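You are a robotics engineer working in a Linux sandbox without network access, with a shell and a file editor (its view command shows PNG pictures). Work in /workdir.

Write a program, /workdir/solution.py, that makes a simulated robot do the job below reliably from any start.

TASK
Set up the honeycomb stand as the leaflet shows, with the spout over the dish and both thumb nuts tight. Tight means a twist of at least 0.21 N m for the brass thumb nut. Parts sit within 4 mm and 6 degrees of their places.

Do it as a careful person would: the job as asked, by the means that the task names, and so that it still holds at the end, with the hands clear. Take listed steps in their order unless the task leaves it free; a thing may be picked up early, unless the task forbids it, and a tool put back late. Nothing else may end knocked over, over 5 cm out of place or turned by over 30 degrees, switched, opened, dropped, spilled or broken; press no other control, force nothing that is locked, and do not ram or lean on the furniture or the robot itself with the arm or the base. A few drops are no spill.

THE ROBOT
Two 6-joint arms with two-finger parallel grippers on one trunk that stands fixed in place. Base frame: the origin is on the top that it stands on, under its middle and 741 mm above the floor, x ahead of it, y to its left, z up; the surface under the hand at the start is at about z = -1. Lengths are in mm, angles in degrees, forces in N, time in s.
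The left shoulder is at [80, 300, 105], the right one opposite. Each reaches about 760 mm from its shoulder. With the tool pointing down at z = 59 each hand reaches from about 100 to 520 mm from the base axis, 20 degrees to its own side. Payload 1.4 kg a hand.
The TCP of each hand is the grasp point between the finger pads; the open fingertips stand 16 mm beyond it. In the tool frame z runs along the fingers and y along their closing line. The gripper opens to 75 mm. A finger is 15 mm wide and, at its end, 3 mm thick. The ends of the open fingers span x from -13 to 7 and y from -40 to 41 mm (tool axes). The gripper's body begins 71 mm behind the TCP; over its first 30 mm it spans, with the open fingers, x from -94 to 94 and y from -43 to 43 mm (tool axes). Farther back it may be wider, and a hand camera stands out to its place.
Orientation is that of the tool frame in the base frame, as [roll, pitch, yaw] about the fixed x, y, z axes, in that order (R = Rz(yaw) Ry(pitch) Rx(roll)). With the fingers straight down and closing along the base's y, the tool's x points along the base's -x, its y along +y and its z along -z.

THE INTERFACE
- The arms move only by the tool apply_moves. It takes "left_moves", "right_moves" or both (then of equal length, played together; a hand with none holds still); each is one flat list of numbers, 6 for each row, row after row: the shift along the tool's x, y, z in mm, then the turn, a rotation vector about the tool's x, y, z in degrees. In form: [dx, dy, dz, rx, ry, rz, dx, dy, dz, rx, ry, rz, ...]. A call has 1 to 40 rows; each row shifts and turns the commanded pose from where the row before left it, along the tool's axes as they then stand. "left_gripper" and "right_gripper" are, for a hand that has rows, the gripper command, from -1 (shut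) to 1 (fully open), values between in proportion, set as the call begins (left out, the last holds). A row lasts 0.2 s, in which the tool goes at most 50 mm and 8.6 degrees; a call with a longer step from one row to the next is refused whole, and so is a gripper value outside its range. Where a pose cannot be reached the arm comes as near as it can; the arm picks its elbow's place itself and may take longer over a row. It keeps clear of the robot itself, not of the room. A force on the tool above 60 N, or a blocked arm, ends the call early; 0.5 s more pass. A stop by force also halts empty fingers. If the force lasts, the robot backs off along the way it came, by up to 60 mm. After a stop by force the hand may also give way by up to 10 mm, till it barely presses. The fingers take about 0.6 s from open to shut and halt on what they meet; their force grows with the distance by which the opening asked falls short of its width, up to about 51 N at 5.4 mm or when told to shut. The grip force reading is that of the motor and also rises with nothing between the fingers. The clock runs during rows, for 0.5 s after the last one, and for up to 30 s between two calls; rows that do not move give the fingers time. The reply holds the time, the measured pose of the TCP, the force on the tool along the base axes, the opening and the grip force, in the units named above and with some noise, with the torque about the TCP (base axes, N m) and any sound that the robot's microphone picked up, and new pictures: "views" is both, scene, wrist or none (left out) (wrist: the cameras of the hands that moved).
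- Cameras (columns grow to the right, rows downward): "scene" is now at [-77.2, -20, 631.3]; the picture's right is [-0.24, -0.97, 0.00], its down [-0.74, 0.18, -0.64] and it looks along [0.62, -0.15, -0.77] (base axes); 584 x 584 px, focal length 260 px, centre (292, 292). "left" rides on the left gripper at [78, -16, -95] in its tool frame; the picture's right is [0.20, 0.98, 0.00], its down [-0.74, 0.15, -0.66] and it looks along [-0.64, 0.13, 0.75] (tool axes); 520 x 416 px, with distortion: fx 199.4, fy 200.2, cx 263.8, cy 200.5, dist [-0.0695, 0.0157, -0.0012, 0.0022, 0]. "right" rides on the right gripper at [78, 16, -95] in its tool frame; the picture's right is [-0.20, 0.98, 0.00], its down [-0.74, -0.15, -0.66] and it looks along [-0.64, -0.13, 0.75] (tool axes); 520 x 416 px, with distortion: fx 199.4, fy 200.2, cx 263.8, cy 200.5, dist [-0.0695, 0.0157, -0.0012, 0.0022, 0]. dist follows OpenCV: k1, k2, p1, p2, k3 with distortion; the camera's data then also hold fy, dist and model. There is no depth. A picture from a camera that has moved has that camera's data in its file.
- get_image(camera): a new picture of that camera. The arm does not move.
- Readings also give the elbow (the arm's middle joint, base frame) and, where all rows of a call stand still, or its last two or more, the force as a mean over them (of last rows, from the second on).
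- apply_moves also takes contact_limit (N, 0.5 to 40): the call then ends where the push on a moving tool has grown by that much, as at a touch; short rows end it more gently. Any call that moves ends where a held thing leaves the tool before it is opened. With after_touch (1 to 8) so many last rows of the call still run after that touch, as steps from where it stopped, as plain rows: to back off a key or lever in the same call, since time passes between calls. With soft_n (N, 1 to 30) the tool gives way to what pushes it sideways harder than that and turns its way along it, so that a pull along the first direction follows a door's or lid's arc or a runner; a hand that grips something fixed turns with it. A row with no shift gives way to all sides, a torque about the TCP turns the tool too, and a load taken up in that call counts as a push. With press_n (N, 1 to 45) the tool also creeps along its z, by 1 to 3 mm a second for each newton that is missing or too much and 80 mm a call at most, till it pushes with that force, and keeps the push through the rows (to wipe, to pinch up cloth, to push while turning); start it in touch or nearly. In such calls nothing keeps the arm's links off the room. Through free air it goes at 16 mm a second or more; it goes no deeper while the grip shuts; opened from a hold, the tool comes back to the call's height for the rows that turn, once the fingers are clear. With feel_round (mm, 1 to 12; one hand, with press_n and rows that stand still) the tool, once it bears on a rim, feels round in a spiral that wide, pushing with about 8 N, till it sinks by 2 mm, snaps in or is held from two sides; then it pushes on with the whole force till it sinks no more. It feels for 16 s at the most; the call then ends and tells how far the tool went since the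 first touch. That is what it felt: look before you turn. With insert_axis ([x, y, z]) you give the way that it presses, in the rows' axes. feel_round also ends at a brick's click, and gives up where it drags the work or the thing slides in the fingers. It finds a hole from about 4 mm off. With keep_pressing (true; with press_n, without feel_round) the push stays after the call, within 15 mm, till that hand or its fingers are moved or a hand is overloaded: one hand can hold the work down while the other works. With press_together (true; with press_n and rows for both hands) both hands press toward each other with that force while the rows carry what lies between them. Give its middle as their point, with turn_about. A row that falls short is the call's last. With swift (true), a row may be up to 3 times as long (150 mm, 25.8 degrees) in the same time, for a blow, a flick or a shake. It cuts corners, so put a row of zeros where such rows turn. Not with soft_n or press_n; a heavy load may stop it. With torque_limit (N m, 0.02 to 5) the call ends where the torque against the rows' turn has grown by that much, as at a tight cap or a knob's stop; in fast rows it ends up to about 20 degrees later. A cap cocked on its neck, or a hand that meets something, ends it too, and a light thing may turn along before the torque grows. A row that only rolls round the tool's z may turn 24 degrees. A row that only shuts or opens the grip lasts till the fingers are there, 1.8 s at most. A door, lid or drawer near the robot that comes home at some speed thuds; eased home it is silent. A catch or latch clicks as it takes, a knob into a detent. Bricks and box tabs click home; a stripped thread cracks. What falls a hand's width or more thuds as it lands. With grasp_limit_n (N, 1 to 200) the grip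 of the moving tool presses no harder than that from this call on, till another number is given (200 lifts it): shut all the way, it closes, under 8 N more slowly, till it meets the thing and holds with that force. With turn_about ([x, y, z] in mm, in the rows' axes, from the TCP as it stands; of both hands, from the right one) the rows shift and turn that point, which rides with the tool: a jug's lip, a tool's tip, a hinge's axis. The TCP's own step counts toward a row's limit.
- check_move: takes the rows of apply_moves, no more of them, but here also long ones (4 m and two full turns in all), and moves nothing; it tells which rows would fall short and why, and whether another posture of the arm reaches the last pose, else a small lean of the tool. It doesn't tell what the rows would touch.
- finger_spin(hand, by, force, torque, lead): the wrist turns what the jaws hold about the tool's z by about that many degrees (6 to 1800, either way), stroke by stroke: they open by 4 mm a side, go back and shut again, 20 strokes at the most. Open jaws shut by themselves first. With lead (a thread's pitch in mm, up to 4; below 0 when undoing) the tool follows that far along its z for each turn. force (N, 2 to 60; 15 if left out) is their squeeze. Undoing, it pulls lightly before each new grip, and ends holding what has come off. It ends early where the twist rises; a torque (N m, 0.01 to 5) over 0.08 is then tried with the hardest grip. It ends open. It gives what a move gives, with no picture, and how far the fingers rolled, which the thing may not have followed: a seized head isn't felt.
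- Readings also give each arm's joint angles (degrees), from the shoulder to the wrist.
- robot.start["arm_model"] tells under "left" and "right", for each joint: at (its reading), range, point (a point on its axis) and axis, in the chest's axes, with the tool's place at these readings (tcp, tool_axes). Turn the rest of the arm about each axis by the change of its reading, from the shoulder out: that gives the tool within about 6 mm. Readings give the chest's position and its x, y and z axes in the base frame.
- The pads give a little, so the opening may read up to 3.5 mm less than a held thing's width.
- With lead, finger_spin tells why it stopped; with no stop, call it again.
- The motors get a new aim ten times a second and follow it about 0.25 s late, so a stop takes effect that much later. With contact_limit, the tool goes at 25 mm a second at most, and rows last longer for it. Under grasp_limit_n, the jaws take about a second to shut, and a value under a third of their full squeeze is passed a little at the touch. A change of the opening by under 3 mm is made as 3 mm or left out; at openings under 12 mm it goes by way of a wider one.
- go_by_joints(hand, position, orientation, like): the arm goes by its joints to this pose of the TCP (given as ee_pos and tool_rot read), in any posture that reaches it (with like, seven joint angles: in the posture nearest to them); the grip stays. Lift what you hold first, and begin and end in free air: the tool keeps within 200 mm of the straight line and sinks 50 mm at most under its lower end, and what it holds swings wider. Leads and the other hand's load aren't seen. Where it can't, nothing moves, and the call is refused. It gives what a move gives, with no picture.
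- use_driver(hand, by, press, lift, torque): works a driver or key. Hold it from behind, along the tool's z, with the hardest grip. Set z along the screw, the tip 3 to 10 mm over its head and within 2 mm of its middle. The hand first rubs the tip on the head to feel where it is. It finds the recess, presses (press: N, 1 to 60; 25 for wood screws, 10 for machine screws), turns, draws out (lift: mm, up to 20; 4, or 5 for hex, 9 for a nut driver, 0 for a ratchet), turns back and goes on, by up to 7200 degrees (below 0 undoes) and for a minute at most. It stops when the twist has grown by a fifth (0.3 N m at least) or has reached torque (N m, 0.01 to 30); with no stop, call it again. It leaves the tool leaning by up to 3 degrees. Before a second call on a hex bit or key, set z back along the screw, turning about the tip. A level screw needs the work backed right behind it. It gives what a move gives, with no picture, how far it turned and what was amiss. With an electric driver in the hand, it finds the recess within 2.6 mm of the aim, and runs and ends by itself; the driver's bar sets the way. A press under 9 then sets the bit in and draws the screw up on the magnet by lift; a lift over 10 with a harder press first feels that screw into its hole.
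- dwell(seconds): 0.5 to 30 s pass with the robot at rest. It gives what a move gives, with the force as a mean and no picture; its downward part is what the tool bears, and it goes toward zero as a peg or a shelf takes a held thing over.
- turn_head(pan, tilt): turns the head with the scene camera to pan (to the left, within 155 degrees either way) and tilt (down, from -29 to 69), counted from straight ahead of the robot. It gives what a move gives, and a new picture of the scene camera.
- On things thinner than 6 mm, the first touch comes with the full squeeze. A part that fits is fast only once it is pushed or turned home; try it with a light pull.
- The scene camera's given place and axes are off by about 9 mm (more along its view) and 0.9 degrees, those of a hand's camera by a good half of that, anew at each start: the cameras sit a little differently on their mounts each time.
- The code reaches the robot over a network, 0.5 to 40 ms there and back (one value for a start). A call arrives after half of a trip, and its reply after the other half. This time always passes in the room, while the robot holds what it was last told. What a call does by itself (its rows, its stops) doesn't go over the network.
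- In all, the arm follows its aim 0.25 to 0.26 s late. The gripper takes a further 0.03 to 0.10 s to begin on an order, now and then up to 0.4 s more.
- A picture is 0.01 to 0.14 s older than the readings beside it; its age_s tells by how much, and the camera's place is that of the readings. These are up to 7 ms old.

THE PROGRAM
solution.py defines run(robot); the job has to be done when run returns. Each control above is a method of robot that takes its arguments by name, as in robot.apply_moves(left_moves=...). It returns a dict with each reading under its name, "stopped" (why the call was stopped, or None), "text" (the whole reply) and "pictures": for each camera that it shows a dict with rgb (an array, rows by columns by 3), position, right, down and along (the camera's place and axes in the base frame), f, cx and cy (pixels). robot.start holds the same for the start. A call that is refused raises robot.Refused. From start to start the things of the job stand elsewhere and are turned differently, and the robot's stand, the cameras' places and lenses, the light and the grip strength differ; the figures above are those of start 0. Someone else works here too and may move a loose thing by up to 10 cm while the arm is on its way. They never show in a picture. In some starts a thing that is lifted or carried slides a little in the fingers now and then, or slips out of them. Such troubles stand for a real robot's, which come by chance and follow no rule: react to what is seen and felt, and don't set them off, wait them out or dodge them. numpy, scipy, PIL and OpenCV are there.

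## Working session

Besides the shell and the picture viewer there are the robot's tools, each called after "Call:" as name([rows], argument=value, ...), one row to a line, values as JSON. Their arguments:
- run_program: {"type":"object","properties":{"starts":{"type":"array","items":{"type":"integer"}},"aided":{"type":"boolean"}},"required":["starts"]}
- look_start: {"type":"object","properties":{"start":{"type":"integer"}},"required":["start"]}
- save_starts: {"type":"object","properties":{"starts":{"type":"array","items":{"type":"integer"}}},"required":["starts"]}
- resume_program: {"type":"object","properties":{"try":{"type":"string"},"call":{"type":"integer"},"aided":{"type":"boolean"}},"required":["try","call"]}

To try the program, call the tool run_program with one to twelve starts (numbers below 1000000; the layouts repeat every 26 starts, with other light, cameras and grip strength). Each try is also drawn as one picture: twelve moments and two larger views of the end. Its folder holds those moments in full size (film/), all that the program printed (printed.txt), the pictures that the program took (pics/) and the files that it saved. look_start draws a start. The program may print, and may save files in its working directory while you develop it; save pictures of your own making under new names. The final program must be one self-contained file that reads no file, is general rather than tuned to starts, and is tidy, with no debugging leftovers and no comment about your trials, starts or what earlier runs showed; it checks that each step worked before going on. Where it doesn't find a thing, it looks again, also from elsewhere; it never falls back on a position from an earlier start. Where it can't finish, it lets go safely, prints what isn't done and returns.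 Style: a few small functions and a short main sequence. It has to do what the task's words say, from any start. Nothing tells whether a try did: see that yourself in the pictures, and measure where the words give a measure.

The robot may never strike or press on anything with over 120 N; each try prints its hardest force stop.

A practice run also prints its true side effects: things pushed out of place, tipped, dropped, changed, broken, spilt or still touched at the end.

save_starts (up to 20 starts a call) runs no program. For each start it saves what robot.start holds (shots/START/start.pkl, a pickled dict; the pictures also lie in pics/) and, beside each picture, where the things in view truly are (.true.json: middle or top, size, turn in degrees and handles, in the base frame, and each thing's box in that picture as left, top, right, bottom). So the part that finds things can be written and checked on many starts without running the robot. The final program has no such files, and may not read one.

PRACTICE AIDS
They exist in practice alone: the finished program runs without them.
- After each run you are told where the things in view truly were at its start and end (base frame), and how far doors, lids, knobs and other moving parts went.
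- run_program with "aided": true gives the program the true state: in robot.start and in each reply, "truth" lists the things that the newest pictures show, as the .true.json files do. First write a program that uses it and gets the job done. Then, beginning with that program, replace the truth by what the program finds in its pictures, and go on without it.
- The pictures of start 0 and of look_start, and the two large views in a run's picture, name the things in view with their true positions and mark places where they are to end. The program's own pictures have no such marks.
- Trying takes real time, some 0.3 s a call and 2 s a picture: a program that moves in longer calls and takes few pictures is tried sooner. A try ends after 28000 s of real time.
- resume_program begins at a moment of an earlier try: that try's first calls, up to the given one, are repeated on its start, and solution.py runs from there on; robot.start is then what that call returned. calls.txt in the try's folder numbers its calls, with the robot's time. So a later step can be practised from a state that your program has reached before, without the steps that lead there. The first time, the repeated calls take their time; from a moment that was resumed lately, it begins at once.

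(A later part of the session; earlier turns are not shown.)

```bash
cd /workdir && cat src/50_planning.py
```

```text
# ---------------------------------------------------------------- planning

BACK, LIFT = 45, 35


def gaps(centres, radii, placed, spheres):
    """How far spheres are from the table, placed shapes and other spheres, up to 50."""
    points, gap = centres.reshape(-1, 3), np.minimum(centres[..., 2], radii + 50).ravel()
    groups = np.array_split(spheres, len(spheres) // 16 + 1)
    middles = [apply(T, shape.centre) for T, shape in placed] + [group[:, :3].mean(0) for group in groups]
    apart = cdist(middles, points)
    for (T, shape), far in zip(placed, apart):
        near = np.flatnonzero(far - shape.radius < gap)
        if len(near):
            gap[near] = np.minimum(gap[near], box_gaps(points[near], T @ shape.solids, shape.halves))
    for group, middle, far in zip(groups, middles[len(placed):], apart[len(placed):]):
        near = np.flatnonzero(far - (norm(group[:, :3] - middle) + group[:, 3]).max() < gap)
        gap[near] = np.minimum(gap[near], (cdist(group[:, :3], points[near]) - group[:, 3:]).min(0))
    return gap.reshape(centres.shape[:-1]) - radii


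def arm_gaps(centres, radii, placed, spheres):
    """Like gaps, for an arm's spheres. The hand also keeps off its own upper arm, though at need it may come close."""
    gap = gaps(centres, radii, placed, np.vstack([POLE + (0, 0, 0, 14), *spheres]))
    hand = slice(-sum(map(len, LIMBS.values())))
    for k in range(-len(LIMBS[1]) - 2, 0):
        apart = norm(centres[:, hand] - centres[:, k, None]) - radii[hand] - radii[k]
        gap[:, hand] = np.minimum(gap[:, hand], np.maximum(apart - 8, 0.3 * apart + 5))
    return gap[:, :-1]


def route(arm, goal, opening):
    """Joint angles between which the arm can go straight to the goal, clear of everything."""
    placed, others, ends = arm.room.placed(), [arm.other.body(load=arm.other.load)], np.array([arm.goal, goal])

    def clearance(q):
        return arm_gaps(*arm.spheres(q, opening, arm.load), placed, others)

    def farthest(a, b):
        """How far the way from a to b is free. Near its two ends, the route may be as tight as they are."""
        steps = np.linspace(a, b, int(norm((b - a) * LEVERS) / 12) + 2)[1:]
        for q in np.array_split(steps, len(steps) // 12 + 1):
            needed = (tight + (margin / 80) ** 2 * np.maximum(cdist(q * LEVERS, ends * LEVERS) + 4 * margin - 120, 0)[..., None]).min(1)
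            free = (clearance(q) > np.minimum(needed, margin)).all(1) & (arm.leeway(q, opening) > spare)
            if not free.all():
                return np.vstack([a, q])[free.argmin()]
            a = q[-1]
        return b

    def grow(tree, target):
        way = tree[norm(([way[-1] for way in tree] - target) * LEVERS).argmin()]
        tree.append(way + [farthest(way[-1], target)])
        return tree[-1][-1]

    def shorten(way):
        nodes, short = [q for a, b in zip(way, way[1:]) for q in np.linspace(a, b, 4)[1:]], way[:1]
        while nodes:
            k = next((k for k in reversed(range(len(nodes))) if farthest(short[-1], nodes[k]) is nodes[k]), 0)
            nodes, short = nodes[k + 1:], short + [nodes[k]]
        return short

    tight, spare = np.minimum(clearance(ends), 0.8 * clearance(ends)) - 1, min(2, *arm.leeway(ends, opening)) - 0.1
    trees, margin = ([[ends[0]]], [[goal]]), 30
    for attempt in range(3000):
        spread = RNG.uniform(5, 70) * RNG.normal((0, -0.4, -0.3, 0, 0, 0), 4 / LEVERS)
        target = ends[0] + np.clip(RNG.uniform(-0.4, 1.4), 0, 1) * (goal - ends[0]) + spread
        if attempt % 6 in (1, 2):
            target = arm.solve(shifted(Z, RNG.uniform(0, 10) ** 2) @ arm.frames(ends[attempt % 2])[6] @ shifted(Z, -RNG.uniform(0, 11) ** 2))
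        node = grow(trees[attempt % 2], np.clip(target, *(RANGE.T + arm.offsets.value + [[2], [-2]])) if attempt else goal)
        if grow(trees[1 - attempt % 2], node) is node:
            return shorten(shorten(trees[1][-1] + trees[0][-1][-2::-1])[::-1])
        margin = max(0.9988 * margin, 7)
    raise NoWay("no free path")


@functools.cache
def grasps(shape):
    """Tool poses in a part's frame that leave the hand clear of it, their widths, and what speaks against them."""
    found = []
    for (centre, across, width), flip, shallow in itertools.product(shape.pinches, BOTH, (0, 1)):
        turn = Rotation.align_vectors([flip * np.array(across)], [Y])[0].as_rotvec(degrees=True)
        G = pose(centre, turn) @ turned(Y, np.arange(0, 360, 5 if shape is NUT else 10)) @ shifted(Z, -10 * shallow)
        for hand in SIDE:
            centres, radii = hand_spheres(hand, width + 10)
            gap = box_gaps(apply(G, centres).reshape(-1, 3), shape.solids, shape.halves).reshape(len(G), len(radii)) - radii
            G = G[(gap > np.where(centres[:, 2] < -65, 8, 0)).all(1)]
        found += [(T, width, 0.6 * shallow) for T in G]
    return [np.array(column) for column in zip(*found)]


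class Station:
    """A pose in which a part is taken or let go, the poses it is held in beside that, and the cost of using it."""

    def __init__(self, kind, T, lift, cost=0, swing=0):
        self.kind, self.T, self.cost = kind, T, cost
        self.grace = 1.5 if kind == "start" else 0.5  # what was planned for a later grip must still pass when it is due
        self.held = shifted(Z, np.linspace(0, lift, int(lift / 30) + 1 + (lift > 0))) @ T
        if swing:
            self.held = np.vstack([T @ turned(Z, [swing, swing / 2]), self.held])


def headroom(room, thing):
    """How far a thing has to be lifted to come free."""
    heights = np.arange(LIFT, 170, 15)
    points = apply(shifted(Z, heights) @ thing.pose(), thing.shape.points)
    return heights[(gaps(points, np.zeros(points.shape[1]), room.placed(thing), POLE).min(1) > 12).argmax()]


def free_spots(room, thing):
    """Poses in which a thing can stand on the table, between the other things and clear of them."""
    shape, placed = thing.shape, room.placed(thing)
    spots = RNG.dirichlet(np.full(len(placed), 0.15), 1200) @ np.array([T[:3, 3] * (1, 1, 0) for T, _ in placed])
    poses = pose(spots, np.outer(RNG.uniform(0, 360, len(spots)), Z)) @ shape.rests[0]
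    around = apply(poses, shape.points[::3]) * (1, 1, 0) + 60 * Z
    raised = [(shifted(Z, 54) @ T, other) for T, other in placed]
    return poses[gaps(around, np.zeros(around.shape[1]), raised, POLE).min(1) > 35][:150]


def waystations(room, thing):
    """Spots on the table for a new grip, and poses in the air for a hand-over. A nut is stood on its rim instead."""
    shape, spots = thing.shape, free_spots(room, thing)
    stations = [Station("table", T, LIFT, 3 + shape.centre[2] / 12) for T in spots]
    if shape is NUT:
        return stations + [Station("table", shape.grounded(T @ turned(X, tip)), LIFT, 6 + abs(tip - 93) / 6)
                           for T in spots for tip in (80, 90, 105)]
    turns = np.vstack([Rotation.random(170, RNG).as_rotvec(degrees=True), np.outer(RNG.uniform(0, 360, 80), Z)])
    aloft = pose(RNG.uniform((220, -130, 150), (480, 130, 430), (250, 3)), turns) @ pose(-shape.centre)
    return stations + [Station("air", T, 0, 3 + 200 / shape.radius) for T in aloft]


class Plan:
    """Finds the cheapest chain of grasps that takes a part to one of its goals."""

    def __init__(self, room, thing, goals, between):
        self.room, self.thing, self.goals, self.between = room, thing, goals, between
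        self.G, self.widths, self.flaws = grasps(thing.shape)
        if thing.on in room.arms:
            self.G = np.vstack([self.G, [inv(thing.local())]])
            self.widths, self.flaws = np.r_[self.widths, thing.on.opening], np.r_[self.flaws, 0]
        self.costs, self.checked = {}, set()
        self.hands = [hand_spheres(hand, np.minimum(self.widths + 24, 75)) for hand in SIDE]
        marks = apply(self.G, [(0, 0, 0), (-40, 0, -60), (-44, 0, -130), (80, 0, -105)])
        sizes = (20, 58, 50, 40)
        self.clash = np.any([cdist(marks[:, i], marks[:, j]) < sizes[i] + sizes[j] for i in range(4) for j in range(4)], 0)

    def rough(self, station):
        """Cost of each arm and grasp at a station, judged by reach, height and balance alone."""
        if station not in self.costs:
            tools, shape = station.T @ self.G, self.thing.shape
            spare, worry = np.stack([(arm.leeway(q), arm.worry(q)) for arm in self.room.arms for q in [arm.solve(tools)]], 1)
            low = tools[:, 2, 3] + [((centres @ tools[:, 2, :3, None])[..., 0] - radii).min(1) for centres, radii in self.hands]
            torque = shape.weight * norm((tools[:, :3, 3] - apply(station.T, shape.centre))[:, :2])
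            possible = (spare > 2 - station.grace) & (low > 0.5 - station.grace)
            self.costs[station] = np.where(possible, worry + (torque / 100) ** 2 + self.flaws, np.inf)
        return self.costs[station]

    def postures(self, station, a, g):
        """An arm's leeway, its spheres and the gaps they should keep, while it uses grasps at a station."""
        arm, G = self.room.arms[a], self.G[g][:, None]
        tools = np.concatenate([station.held @ G, station.T @ G @ shifted(Z, [-BACK / 3, -BACK * 2 / 3])], 1)
        opening = np.minimum(self.widths[g] + (12 if station.kind == "goal" else 24), 75)
        q = arm.solve(tools)
        centres, radii = arm.spheres(q.reshape(-1, 6), opening.repeat(q.shape[1]))
        wanted = 1.5 + 0.07 * np.maximum(norm(centres - tools[..., :3, 3].reshape(-1, 1, 3)) - 20, 0)
        return arm.leeway(q, opening[:, None]).min(1), centres, radii, wanted

    def check(self, station, a, g, partner=()):
        """Adds what the way in and out and the surroundings cost, and gives the sum of that."""
        g = [k for k in g if (station, a, k, *partner) not in self.checked]
        if not g:
            return 0
        self.checked.update((station, a, k, *partner) for k in g)
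        spare, centres, radii, wanted = self.postures(station, a, g)
        other = self.room.arms[1 - a]
        others = [other.body(other.berth, 75)]
        others += [other.body(other.solve(station.T @ self.G[h]), min(self.widths[h] + 24, 75)) for h in partner]
        gap = arm_gaps(centres, radii, self.room.placed(self.thing), others)
        clear = ((gap + station.grace) / wanted[:, :-1]).reshape(len(g), -1).min(1)
        extra = np.where((spare > 0) & (clear > 0), 5 * np.exp(-np.abs(spare) / 2) + 8 * np.exp(-2.5 * np.abs(clear)), np.inf)
        self.costs[station][a, g] += extra
        return extra.sum()

    def exact(self, station):
        for a, costs in enumerate(self.rough(station)):
            self.check(station, a, np.flatnonzero(costs < np.inf))
        return self.costs[station]

    def extend(self, value, chains):
        """Allows one more change of grip. Gives, for each arm and grasp, the cost still to come and its chain."""
        better, longer = value.copy(), dict(chains)
        for station in self.between:
            costs = self.rough(station)
            onward = costs + value + station.cost
            for a in (0, 1):
                b = 1 - a if station.kind == "air" else onward.min(1).argmin()
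                old, new = np.flatnonzero(costs[a] + onward[b].min() < better[a]), np.flatnonzero(onward[b] < np.inf)
                if len(old):
                    totals = np.where(self.clash[old][:, new] & (station.kind == "air"), np.inf, costs[a, old, None] + onward[b, new])
                    for g, total, h in zip(old, totals.min(1), new[totals.argmin(1)]):
                        if total < better[a, g]:
                            better[a, g], longer[a, g] = total, [(station, b, h)] + chains[b, h]
        return better, longer

    def chain(self):
        """The stations in turn, each with the arm and the grasp that hold the part from there on."""
        thing, lift = self.thing, headroom(self.room, self.thing)
        starts = [Station("start", thing.pose() @ way, lift) for way in (NUT.ways if thing.shape is NUT else [np.eye(4)])]
        if thing.on in self.room.arms:
            firsts = np.full((1, 2, len(self.G)), np.inf)
            firsts[0, self.room.arms.index(thing.on), -1] = 0
        else:
            firsts = np.array([self.exact(start) for start in starts])
        first, last = firsts.min(0), np.array([self.exact(goal) + goal.cost for goal in self.goals])
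        direct = {(a, g): [(self.goals[k], a, g)] for (a, g), k in np.ndenumerate(last.argmin(0))}
        best, total = None, np.inf
        for patience in np.linspace(1.5, 20, 200):
            value, chains = last.min(0), direct
            for changes in (1, 2, 3):
                if (first + value).min() > first.min() + last.min() + 4 * changes:
                    value, chains = self.extend(value, chains)
            a, g = np.unravel_index((first + value).argmin(), value.shape)
            cost, chain = (first + value)[a, g], [(starts[firsts[:, a, g].argmin()], a, g)] + chains[a, g]
            if total <= cost + patience:
                break
            for (_, a, g), (station, b, h) in zip(chain, chain[1:-1]):
                cost += self.check(station, a, [g], (h,) * (station.kind == "air"))
                cost += self.check(station, b, [h], (g,) * (station.kind == "air"))
            if cost < total:
                best, total = chain, cost
        self.total = total
        if not best:
            raise NoWay("no way to grasp it and bring it there")
        return [(station, self.room.arms[a], self.G[g], self.widths[g]) for station, a, g in best]
```

```bash
cd /workdir && cat src/40_vision.py
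```

```text
# ---------------------------------------------------------------- seeing

POLE = beads([(-5, 0, 30, 52), (-5, 0, 75, 48)], [(-10, 0, 115, 24), (-140, 0, 480, 24)], [(-110, 0, 590, 95)])
OPPONENT = np.float32([(0.33, 0.34, 0.33), (0.7, 0, -0.7), (0.35, -0.7, 0.35)])
SHADE = np.float32(1 / 64)  # the unit in which smoothed pictures are kept


class View:
    """A picture with the arms' stances at that moment."""

    def __init__(self, picture, arms, arm=None, mount=None):
        self.arm, self.mount = arm, arm.mount if arm else mount
        self.stances, self.openings = {a: a.stance for a in arms}, {a: a.opening for a in arms}
        self.rgb = np.ascontiguousarray(picture["rgb"], np.uint8)
        self.image = np.int16(cv2.GaussianBlur(np.float32(self.rgb) @ OPPONENT.T, (0, 0), 0.6) / SHADE)
        self.focal = np.array([picture["f"], picture.get("fy", picture["f"])])
        self.centre, self.dist = np.array([picture["cx"], picture["cy"]]) - 0.5, np.array(picture.get("dist", np.zeros(5)))
        self.given, self.slack = pose(picture["position"]), Unknown(0.5, 0.1)
        self.given[:3, :3] = Rotation.from_matrix(np.c_[picture["right"], picture["down"], picture["along"]]).as_matrix()

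    def chain(self):
        """The camera's pose, and how each unknown moves it."""
        if self.arm:
            tool, moves = self.arm.chain(self)
            C = tool @ MOUNT[self.arm.hand] @ self.mount.pose()
        else:
            C = self.given @ self.slack.pose() @ self.mount.pose()
            moves = {self.slack: screws(C)}
        return C, {**moves, self.mount: screws(C)}

    def project(self, points):
        """Pixels of points in the camera's frame, and which of them lie in the picture."""
        k1, k2, p1, p2 = map(float, self.dist[:4])
        depth = np.maximum(points[..., 2], 1)
        x, y = points[..., 0] / depth, points[..., 1] / depth
        r2 = np.minimum(x * x + y * y, 9)
        scale = 1 + r2 * (k1 + k2 * r2) + 2 * (p1 * y + p2 * x)
        u = (x * scale + p2 * r2) * float(self.focal[0]) + float(self.centre[0])
        v = (y * scale + p1 * r2) * float(self.focal[1]) + float(self.centre[1])
        inside = (depth > 20) & (r2 < 3.5) & (u > 3) & (v > 3) & (u < self.rgb.shape[1] - 4) & (v < self.rgb.shape[0] - 4)
        return np.stack([u, v], -1), inside

    def rays(self, pixels):
        flat = cv2.undistortPoints(((pixels - self.centre) / self.focal)[:, None], np.eye(3), self.dist)[:, 0]
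        return unit(np.c_[flat, np.ones(len(flat))])

    def blockers(self, things):
        """All that can hide something: solids and spheres."""
        spheres = [np.c_[a.spheres(s.joints(), self.openings[a])] for a, s in self.stances.items()]
        return [(t.chain(self)[0], t.shape) for t in things], np.vstack(spheres + [POLE])


def free_length(eye, rays, placed, spheres):
    """How far each ray from the eye gets."""
    to = spheres[:, :3] - eye
    along = np.float32(rays) @ np.float32(to.T)
    hit = along > np.sqrt(np.maximum(norm(to) ** 2 - spheres[:, 3] ** 2, 900))
    length = (along - np.float32(spheres[:, 3])).min(1, where=hit, initial=1e4)
    for T, shape in placed:
        to = apply(T, shape.centre) - eye
        near = (rays @ to) ** 2 > to @ to - shape.radius ** 2
        if near.any():
            A = inv(T @ shape.solids)
            way = A[:, :3, :3] @ rays[near].T + 1e-9
            middle, half = -apply(A, eye[None]).transpose(0, 2, 1) / way, np.abs((shape.halves[..., None] - 0.3) / way)
            enter, leave = (middle - half).max(1), (middle + half).min(1)
            length[near] = np.minimum(length[near], np.where((leave > enter) & (enter > 0), enter, 1e4).min(0))
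    return length


def outline(view, C, T, shape, blockers):
    """A part's visible edge samples, some pixels apart: points, pixels and the edges' directions in the picture."""
    points, steps = apply(T, shape.edges[:, :3]), shape.edges[:, 3:6] @ T[:3, :3].T
    points += shape.edges[:, 6:] * unit(np.cross(steps, points - C[:3, 3]))
    (pixels, ahead), (inside, _) = view.project(apply(inv(C), np.array([points, points + steps])))
    keep = np.flatnonzero(np.diff(np.cumsum(norm(ahead - pixels) * inside) // 3.5, prepend=0))
    keep = keep[np.unique(pixels[keep] // 2.5 @ (1, 1000), return_index=True)[1]]
    sight = points[keep] - C[:3, 3]
    keep = keep[free_length(C[:3, 3], unit(sight), *blockers) > norm(sight) - 0.5]
    return points[keep], pixels[keep], unit(ahead - pixels)[keep]


def crossings(view, pixels, along, reach):
    """Offsets and strengths of the six clearest edges that run beside each sample."""
    across = along[:, ::-1] * (1, -1)
    offsets = np.arange(-reach - 2, reach + 2.1, 0.5)
    rows = [cv2.remap(view.image, np.float32((pixels + side * along)[:, None] + across[:, None] * offsets[:, None]),
                      None, cv2.INTER_CUBIC, borderMode=cv2.BORDER_REPLICATE) * SHADE for side in (-1.5, 0, 1.5)]
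    mean = sum(rows) / 3
    slope, skew = norm(mean[:, 2:] - mean[:, :-2]), norm(rows[2] - rows[0])[:, 2:-2] / 3
    a, b, c = slope[:, :-2], slope[:, 1:-1], slope[:, 2:]
    clutter = cv2.blur(slope, (21, 1))[:, 1:-1]
    strength = ((b > a) & (b >= c)) * b ** 2 / (b ** 2 + (1.2 + 0.8 * clutter) ** 2 + (3 * skew) ** 2)
    place = offsets[2:-2] + np.clip(0.25 * (c - a) / np.maximum(2 * b - a - c, 1e-6), -0.5, 0.5)
    best = np.argsort(-strength, 1)[:, :6]
    return np.take_along_axis(place, best, 1), np.take_along_axis(strength, best, 1) ** 2


def columns(free, moves, against):
    """How the free unknowns, in units of their spread, move one body against another."""
    zero = np.zeros((6, 6))
    return np.hstack([(moves.get(u, zero) - against.get(u, zero)) * u.spread for u in free])


def edge_terms(views, things, scenery, free, loose):
    """For all visible samples: pixels per unknown, the edges found beside them, and whose samples they are."""
    terms = [(np.zeros((0, 6 * len(free))), np.zeros((0, 6)), np.zeros((0, 6)), np.zeros(0, int))]
    for view in views:
        (C, camera_moves), blockers = view.chain(), view.blockers({*scenery, *things})
        for k, thing in enumerate(things):
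            T, moves = thing.chain(view)
            points, pixels, along = outline(view, C, T, thing.shape, blockers)
            if len(points):
                nudged = view.project(apply(inv(C), points[:, None] + 0.1 * np.eye(3)))[0]
                push = 10 * np.einsum("nij,nj->ni", nudged - pixels[:, None], along[:, ::-1] * (1, -1))
                J = np.c_[push, np.cross(points, push)] @ columns(free, moves, camera_moves)
                reach = int(np.clip(2 * loose * norm(J).max(), 3, 24))
                terms.append((J, *crossings(view, pixels, along, reach), np.full(len(J), k)))
    return [np.concatenate(t) for t in zip(*terms)]


def align(J, offsets, strengths, H, g, starts):
    """Draws the samples onto the edges from many starts at once. Gives the best step and how well each sample fits."""
    steps = RNG.normal(size=(starts, len(g))) * np.linspace(0, 1.4, starts)[:, None] ** 0.5
    for blur in (3, 3, 2, 2, 1.4, 1.4, 1, 1, 0.7, 0.6, 0.6)[0 if starts > 1 else 5:]:
        miss = offsets - (steps @ J.T)[..., None]
        pull = strengths * np.exp(-0.5 * (miss / blur) ** 2)
        fit = pull.sum(-1)
        score = np.log(fit + 0.15).sum(1) + steps @ g - 0.5 * (steps @ H * steps).sum(1)
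        order = np.argsort(-score)[:1 + len(steps) * (blur > 0.6) * 3 // 4]
        share = 0.6 / (fit[order] + 0.15) / blur ** 2
        ahead = (share * (pull * offsets).sum(-1)[order]) @ J + g
        steps = np.linalg.solve(J.T * (share * fit[order])[:, None] @ J + H, ahead[..., None])[..., 0]
    return steps[0], np.minimum(fit[order[0]], 1)


def advance(free, step):
    for unknown, part in zip(free, step.reshape(-1, 6)):
        unknown.value = unknown.value + part * unknown.spread


def restore(free, values):
    for unknown, value in zip(free, values):
        unknown.value = value


def prior(free):
    return np.eye(6 * len(free)), -np.concatenate([(u.value - u.mean) / u.spread for u in free])


def slacks(views):
    return list(dict.fromkeys(u for v in views for u in [s.slack for s in v.stances.values()] + [v.slack] * (not v.arm)))


def fit(views, things, scenery, also=(), known=prior, rounds=(1, 0.3, 0)):
    """Corrects the things' poses, and other unknowns too. Gives for each thing its fit (1 is usual) and its sample count."""
    free = [t.error for t in things] + list(also)
    for loose in rounds:
        J, offsets, strengths, owner = edge_terms(views, things, scenery, free, loose)
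        step, fits = align(J, offsets, strengths, *known(free), 1 + int(40 * loose ** 2))
        advance(free, step)
    counts = np.bincount(owner, minlength=len(things))
    return np.bincount(owner, fits, len(things)) / (counts + 3) / [CLARITY.get(t.shape, 0.42) for t in things], counts


def grain(image):
    """The directions of a picture's edges, as complex numbers of twice their angle from the vertical."""
    slope = (cv2.Sobel(image, cv2.CV_32F, 0, 1) + 1j * cv2.Sobel(image, cv2.CV_32F, 1, 0)) * (SHADE / 8)
    doubled = -np.einsum("ijk,ijk->ij", slope, slope)
    return doubled / (np.abs(doubled) + 35)


def agreement(view, thing, scenery, errors):
    """For many errors of a thing's pose, roughly how well its edges run along those of the picture."""
    C, T = view.chain()[0], thing.chain(view)[0]
    points, _, along = (samples[::2] for samples in outline(view, C, T, thing.shape, view.blockers(scenery)))
    moves = inv(C) @ T @ inv(thing.local()) @ thing.pivot @ pose(errors[:, :3], errors[:, 3:]) @ thing.offset @ inv(T)
    lines, scores = gaussian_filter(grain(view.image), 2) - 0.7 * gaussian_filter(grain(view.image), 6), []
    for part in np.array_split(np.float32(moves), 15):
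        pixels, inside = view.project(apply(part, np.float32(points)))
        u, v = np.int16(pixels * inside[..., None] + 0.5).transpose(2, 0, 1)
        scores.append((lines[v, u] * inside) @ np.complex64(along @ (-1j, 1)) ** 2)
    return np.concatenate(scores).real


def hop(views, thing, scenery, others=()):
    """Fits a thing from the likeliest starts farther off too. The fewer edges show, the better a far match must be."""
    error, matches, caution = thing.error, [], 0
    errors = error.mean + (error.spread >= 2) * RNG.normal(0, error.spread * RNG.uniform(1, 5, (15000, 6)))
    scores = sum(agreement(view, thing, scenery, errors) for view in views)
    start, before = error.mean, [u.value for u in others]
    for _ in range(16):
        restore([error, *others], [error.mean, *before])
        (quality,), (count,) = fit(views, [thing], scenery, others)
        caution = caution or 1.6 / np.sqrt(count + 1)
        far = norm((error.value - start) / error.spread)
        matches.append((quality / (1 + far ** 2 / 4) ** caution, error.mean, error.value))
        error.mean = errors[scores.argmax()]
        scores[norm((errors - error.mean) / error.spread) < 1.2] = -np.inf
    error.mean, value = best_of(matches)
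    restore([error, *others], [value, *before])


def landmarks(views):
    """Pairs of views with their rays to the same spots in the room."""
    sift, found, pairs = cv2.SIFT_create(900, contrastThreshold=0.02, enable_precise_upscale=True), [], []
    for view in views:
        spots, looks = sift.detectAndCompute(cv2.cvtColor(view.rgb, cv2.COLOR_RGB2GRAY), None)
        if len(spots) > 10:
            rays, C = view.rays(np.array([s.pt for s in spots])), view.chain()[0]
            room = free_length(C[:3, 3], rays @ C[:3, :3].T, [], view.blockers([])[1] + (0, 0, 0, 5)) > 2000
            found.append((view, rays[room], unit(np.sqrt(looks[room]))))
    for (v, a, first), (w, b, second) in itertools.combinations(found, 2):
        if min(len(a), len(b)) > 10:
            apart = 1 - first @ second.T
            mate, two = apart.argmin(1), np.partition(apart, 1, axis=1)
            good = (two[:, 0] < 0.55 * two[:, 1]) & (apart.argmin(0)[mate] == np.arange(len(a)))
            if good.sum() > 7:
                pairs.append((v, w, a[good], b[mate[good]]))
    return pairs


def landmark_terms(pairs, free, tolerance):
    """Normal equations that make the rays of each landmark meet."""
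    H, g = prior(free)
    chains = {view: view.chain() for view in {view for pair in pairs for view in pair[:2]}}
    for v, w, a, b in pairs:
        (A, first), (B, second) = chains[v], chains[w]
        a, b, t = a @ A[:3, :3].T, b @ B[:3, :3].T, (B - A)[:3, 3]
        scale = 200 / (np.hypot(norm(np.cross(t, a)), norm(np.cross(t, b))) + 1)
        normal = np.cross(a, b)
        miss, push = scale * (normal @ t), normal - np.outer(normal @ unit(t), unit(t))
        J = scale[:, None] * np.c_[push, np.cross(B[:3, 3], push) + np.cross(b, np.cross(t, a))]
        weighted, S = 2 * J.T * (tolerance / (tolerance ** 2 + miss ** 2)) ** 2, columns(free, second, first)
        H, g = H + S.T @ (weighted @ J) @ S, g - S.T @ (weighted @ miss)
    return H, g


CELL = 4
GRID = np.stack(np.meshgrid(np.arange(-80, 944, CELL), np.arange(-864, 864, CELL), [0], indexing="ij"), -1)[:, :, 0]


def overheads(views, scenery):
    """Gives a function: for a height, the tints and edge directions that the views agree on over the table."""
    prepared = []
    for view in views:
        C, (rows, cols) = view.chain()[0], view.rgb.shape[:2]
        rays = view.rays(np.mgrid[0:rows:4, 0:cols:4][::-1].reshape(2, -1).T + 1.5) @ C[:3, :3].T
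        length = free_length(C[:3, 3], rays, *view.blockers(scenery))
        ground = C[:3, 3] + rays * C[2, 3] / np.maximum(-rays[:, 2:], 1e-3)
        bare = (length > 2000) & (np.abs(ground[:, 0] - 300) < 260) & (np.abs(ground[:, 1]) < 560)
        if bare.sum() > 50:
            rgb = (view.rgb + 8.0) / (np.median(view.rgb[::4, ::4].reshape(-1, 3)[bare], 0) + 8)
            warm, light = np.clip(2 * np.log(rgb[..., 0] / rgb[..., 2]) - 0.25, 0, 1), np.log(rgb.mean(2))
            tints = np.dstack([warm, np.clip(2.5 * light - 0.3, 0, 1) * (1 - warm), np.clip(-1.6 * light - 0.3, 0, 1) * (1 - warm)])
            depth = cv2.resize(cv2.erode(np.float32(length).reshape(view.rgb[::4, ::4].shape[:2]), None), (cols, rows),
                               interpolation=cv2.INTER_NEAREST)
            prepared.append((view, np.float32(inv(C)), cv2.convertScaleAbs(np.dstack([255 * tints, depth / 6]))))

    @functools.cache
    def overhead(z):
        tints, lines, count = 0, 0, 1.0
        for view, A, layers in prepared:
            points = apply(A, np.float32(GRID + z * Z))
            pixels, inside = view.project(points)
            layers, image = (cv2.remap(m, pixels, None, cv2.INTER_LINEAR, borderMode=cv2.BORDER_REPLICATE) for m in (layers, view.image))
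            seen = np.float32(inside & (layers[..., 3] > norm(points) / 6))
            tints, lines, count = tints + layers[..., :3] * seen[..., None], lines + seen * grain(image), count + seen
        return tints / count[..., None] / 255, lines / count
    return overhead


def candidates(shape, rest, overhead, count):
    """The likeliest poses of a shape that lies on the table in the given way, with their scores."""
    def stamp(points, values, blur):
        template = np.zeros(GRID.shape[:2], np.complex64)
        np.add.at(template, tuple(np.rint(points[:, :2] / CELL).astype(int).T), values)
        return np.conj(fft.fft2(template)) * blur

    blur = np.float32(np.exp(-16 * (fft.fftfreq(len(GRID))[:, None] ** 2 + fft.fftfreq(GRID.shape[1]) ** 2)))
    top = apply(rest, shape.corners[0])[:, 2].max()
    points, steps = apply(rest, shape.edges[:, :3]), unit(shape.edges[:, 3:6]) @ rest[:3, :3].T
    rim = (np.abs(points[:, 2] - top) < 7) & (np.abs(steps[:, 2]) < 0.5)
    layers = [(fft.fft2(overhead(round(top))[1]), points[rim], (steps[rim, 0] + 1j * steps[rim, 1]) ** 2 / rim.sum(), 2)]
    flat = np.mgrid[-230:231:3, -130:131:3, 0:1].reshape(3, -1).T
    levels = np.arange(top, 10, -55)
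    for z in levels:
        gap = box_gaps(flat + (z - 2) * Z, rest @ shape.solids, shape.halves)
        core, halo = gap < 1, (gap > 5) & (gap < 14)
        values = 0.6 * (core / core.sum() - 0.7 * halo / halo.sum()) / len(levels)
        layers.append((fft.fft2(overhead(round(z))[0] @ shape.tint), flat[core | halo], values[core | halo], 0))
    yaws = np.arange(0, max(shape.period, 1) if abs(rest[2, 2]) > 0.9 else 360, min(800 / norm(points[:, :2]).max(), 24))
    scores = np.array([fft.ifft2(sum(spectrum * stamp(apply(turned(Z, yaw), at), values * np.exp(1j * spin * np.radians(yaw)), blur)
                                     for spectrum, at, values, spin in layers)).real.astype(np.float16) for yaw in yaws])
    for _ in range(count):
        k, i, j = np.unravel_index(scores.argmax(), scores.shape)
        yield scores[k, i, j], pose(GRID[i, j], yaws[k] * Z) @ rest
        scores[np.cos(np.radians(yaws - yaws[k])) > 0.7, max(i - 6, 0):i + 7, max(j - 6, 0):j + 7] = -1


def overlaps(thing, others):
    core = apply(thing.pose(), 0.7 * thing.shape.edges[::5, :3] + 0.3 * thing.shape.centre)
    return any(box_gaps(core, o.pose() @ o.shape.solids, o.shape.halves).min() == 0 for o in others)


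def lying(thing, mm, degrees):
    """Lets a fit shift the thing on its support and turn it about the vertical."""
    return thing.doubt(mm, mm, 0.05, 0.02, 0.02, degrees)


def askew(views, thing, scenery, quality):
    """Lets a thing lean, as it may after a fall, if it then fits clearly better. Gives how well it fits."""
    trial = Thing(thing.shape, thing.pose()).doubt(5, min(600 / thing.shape.radius, 15))
    scenery = [other for other in scenery if other is not thing]
    hop(views, trial, scenery)
    leaning = fit(views, [trial], scenery, rounds=[0])[0][0]
    if leaning < max(1.4 * quality, 0.75):
        return quality
    thing.put(trial.pose())
    return leaning


def search(thing, views, scenery):
    """Puts a thing where it matches the views best. A spot where it was missed counts less."""
    shape, overhead, was = thing.shape, overheads(views, scenery), thing.middle()
    usual = shifted(Z, 6 * (shape is FRAME))
    guesses = [(1.3 * (score + 0.5), T) for score, T in candidates(shape, usual, overhead, 24 if shape is POST else 6)]
    if shape is NUT:
        guesses += [(odds / 1.3, T @ way @ NUT.rests[1]) for odds, T in guesses[:2] for way in NUT.ways[::2]]
    guesses += [(score + 0.5, T) for rest in shape.rests[1:] for score, T in candidates(shape, rest, overhead, 4)]
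    guesses += [(1.2 * max(odds for odds, _ in guesses), thing.pose())] * int(was[2] > 0)
    solid = [other for other in scenery if other is not thing.on and (other.shape, shape) != (CRADLE, FRAME)]
    matches = [(0, True, thing.pose())]
    for odds, T in guesses:
        trial = lying(Thing(shape, T), 4, min(900 / norm(np.ptp(apply(T, shape.points), axis=0)[:2]), 20))
        if not overlaps(trial, solid):
            quality, stayed = fit(views, [trial], scenery)[0][0], norm(trial.middle() - was) < 8
            matches.append((quality ** 2 * odds * (0.6 if thing.missing and stayed else 1), stayed, trial.pose()))
    stayed, T = best_of(matches)
    if not (stayed and thing.on):
        thing.put(T)
```

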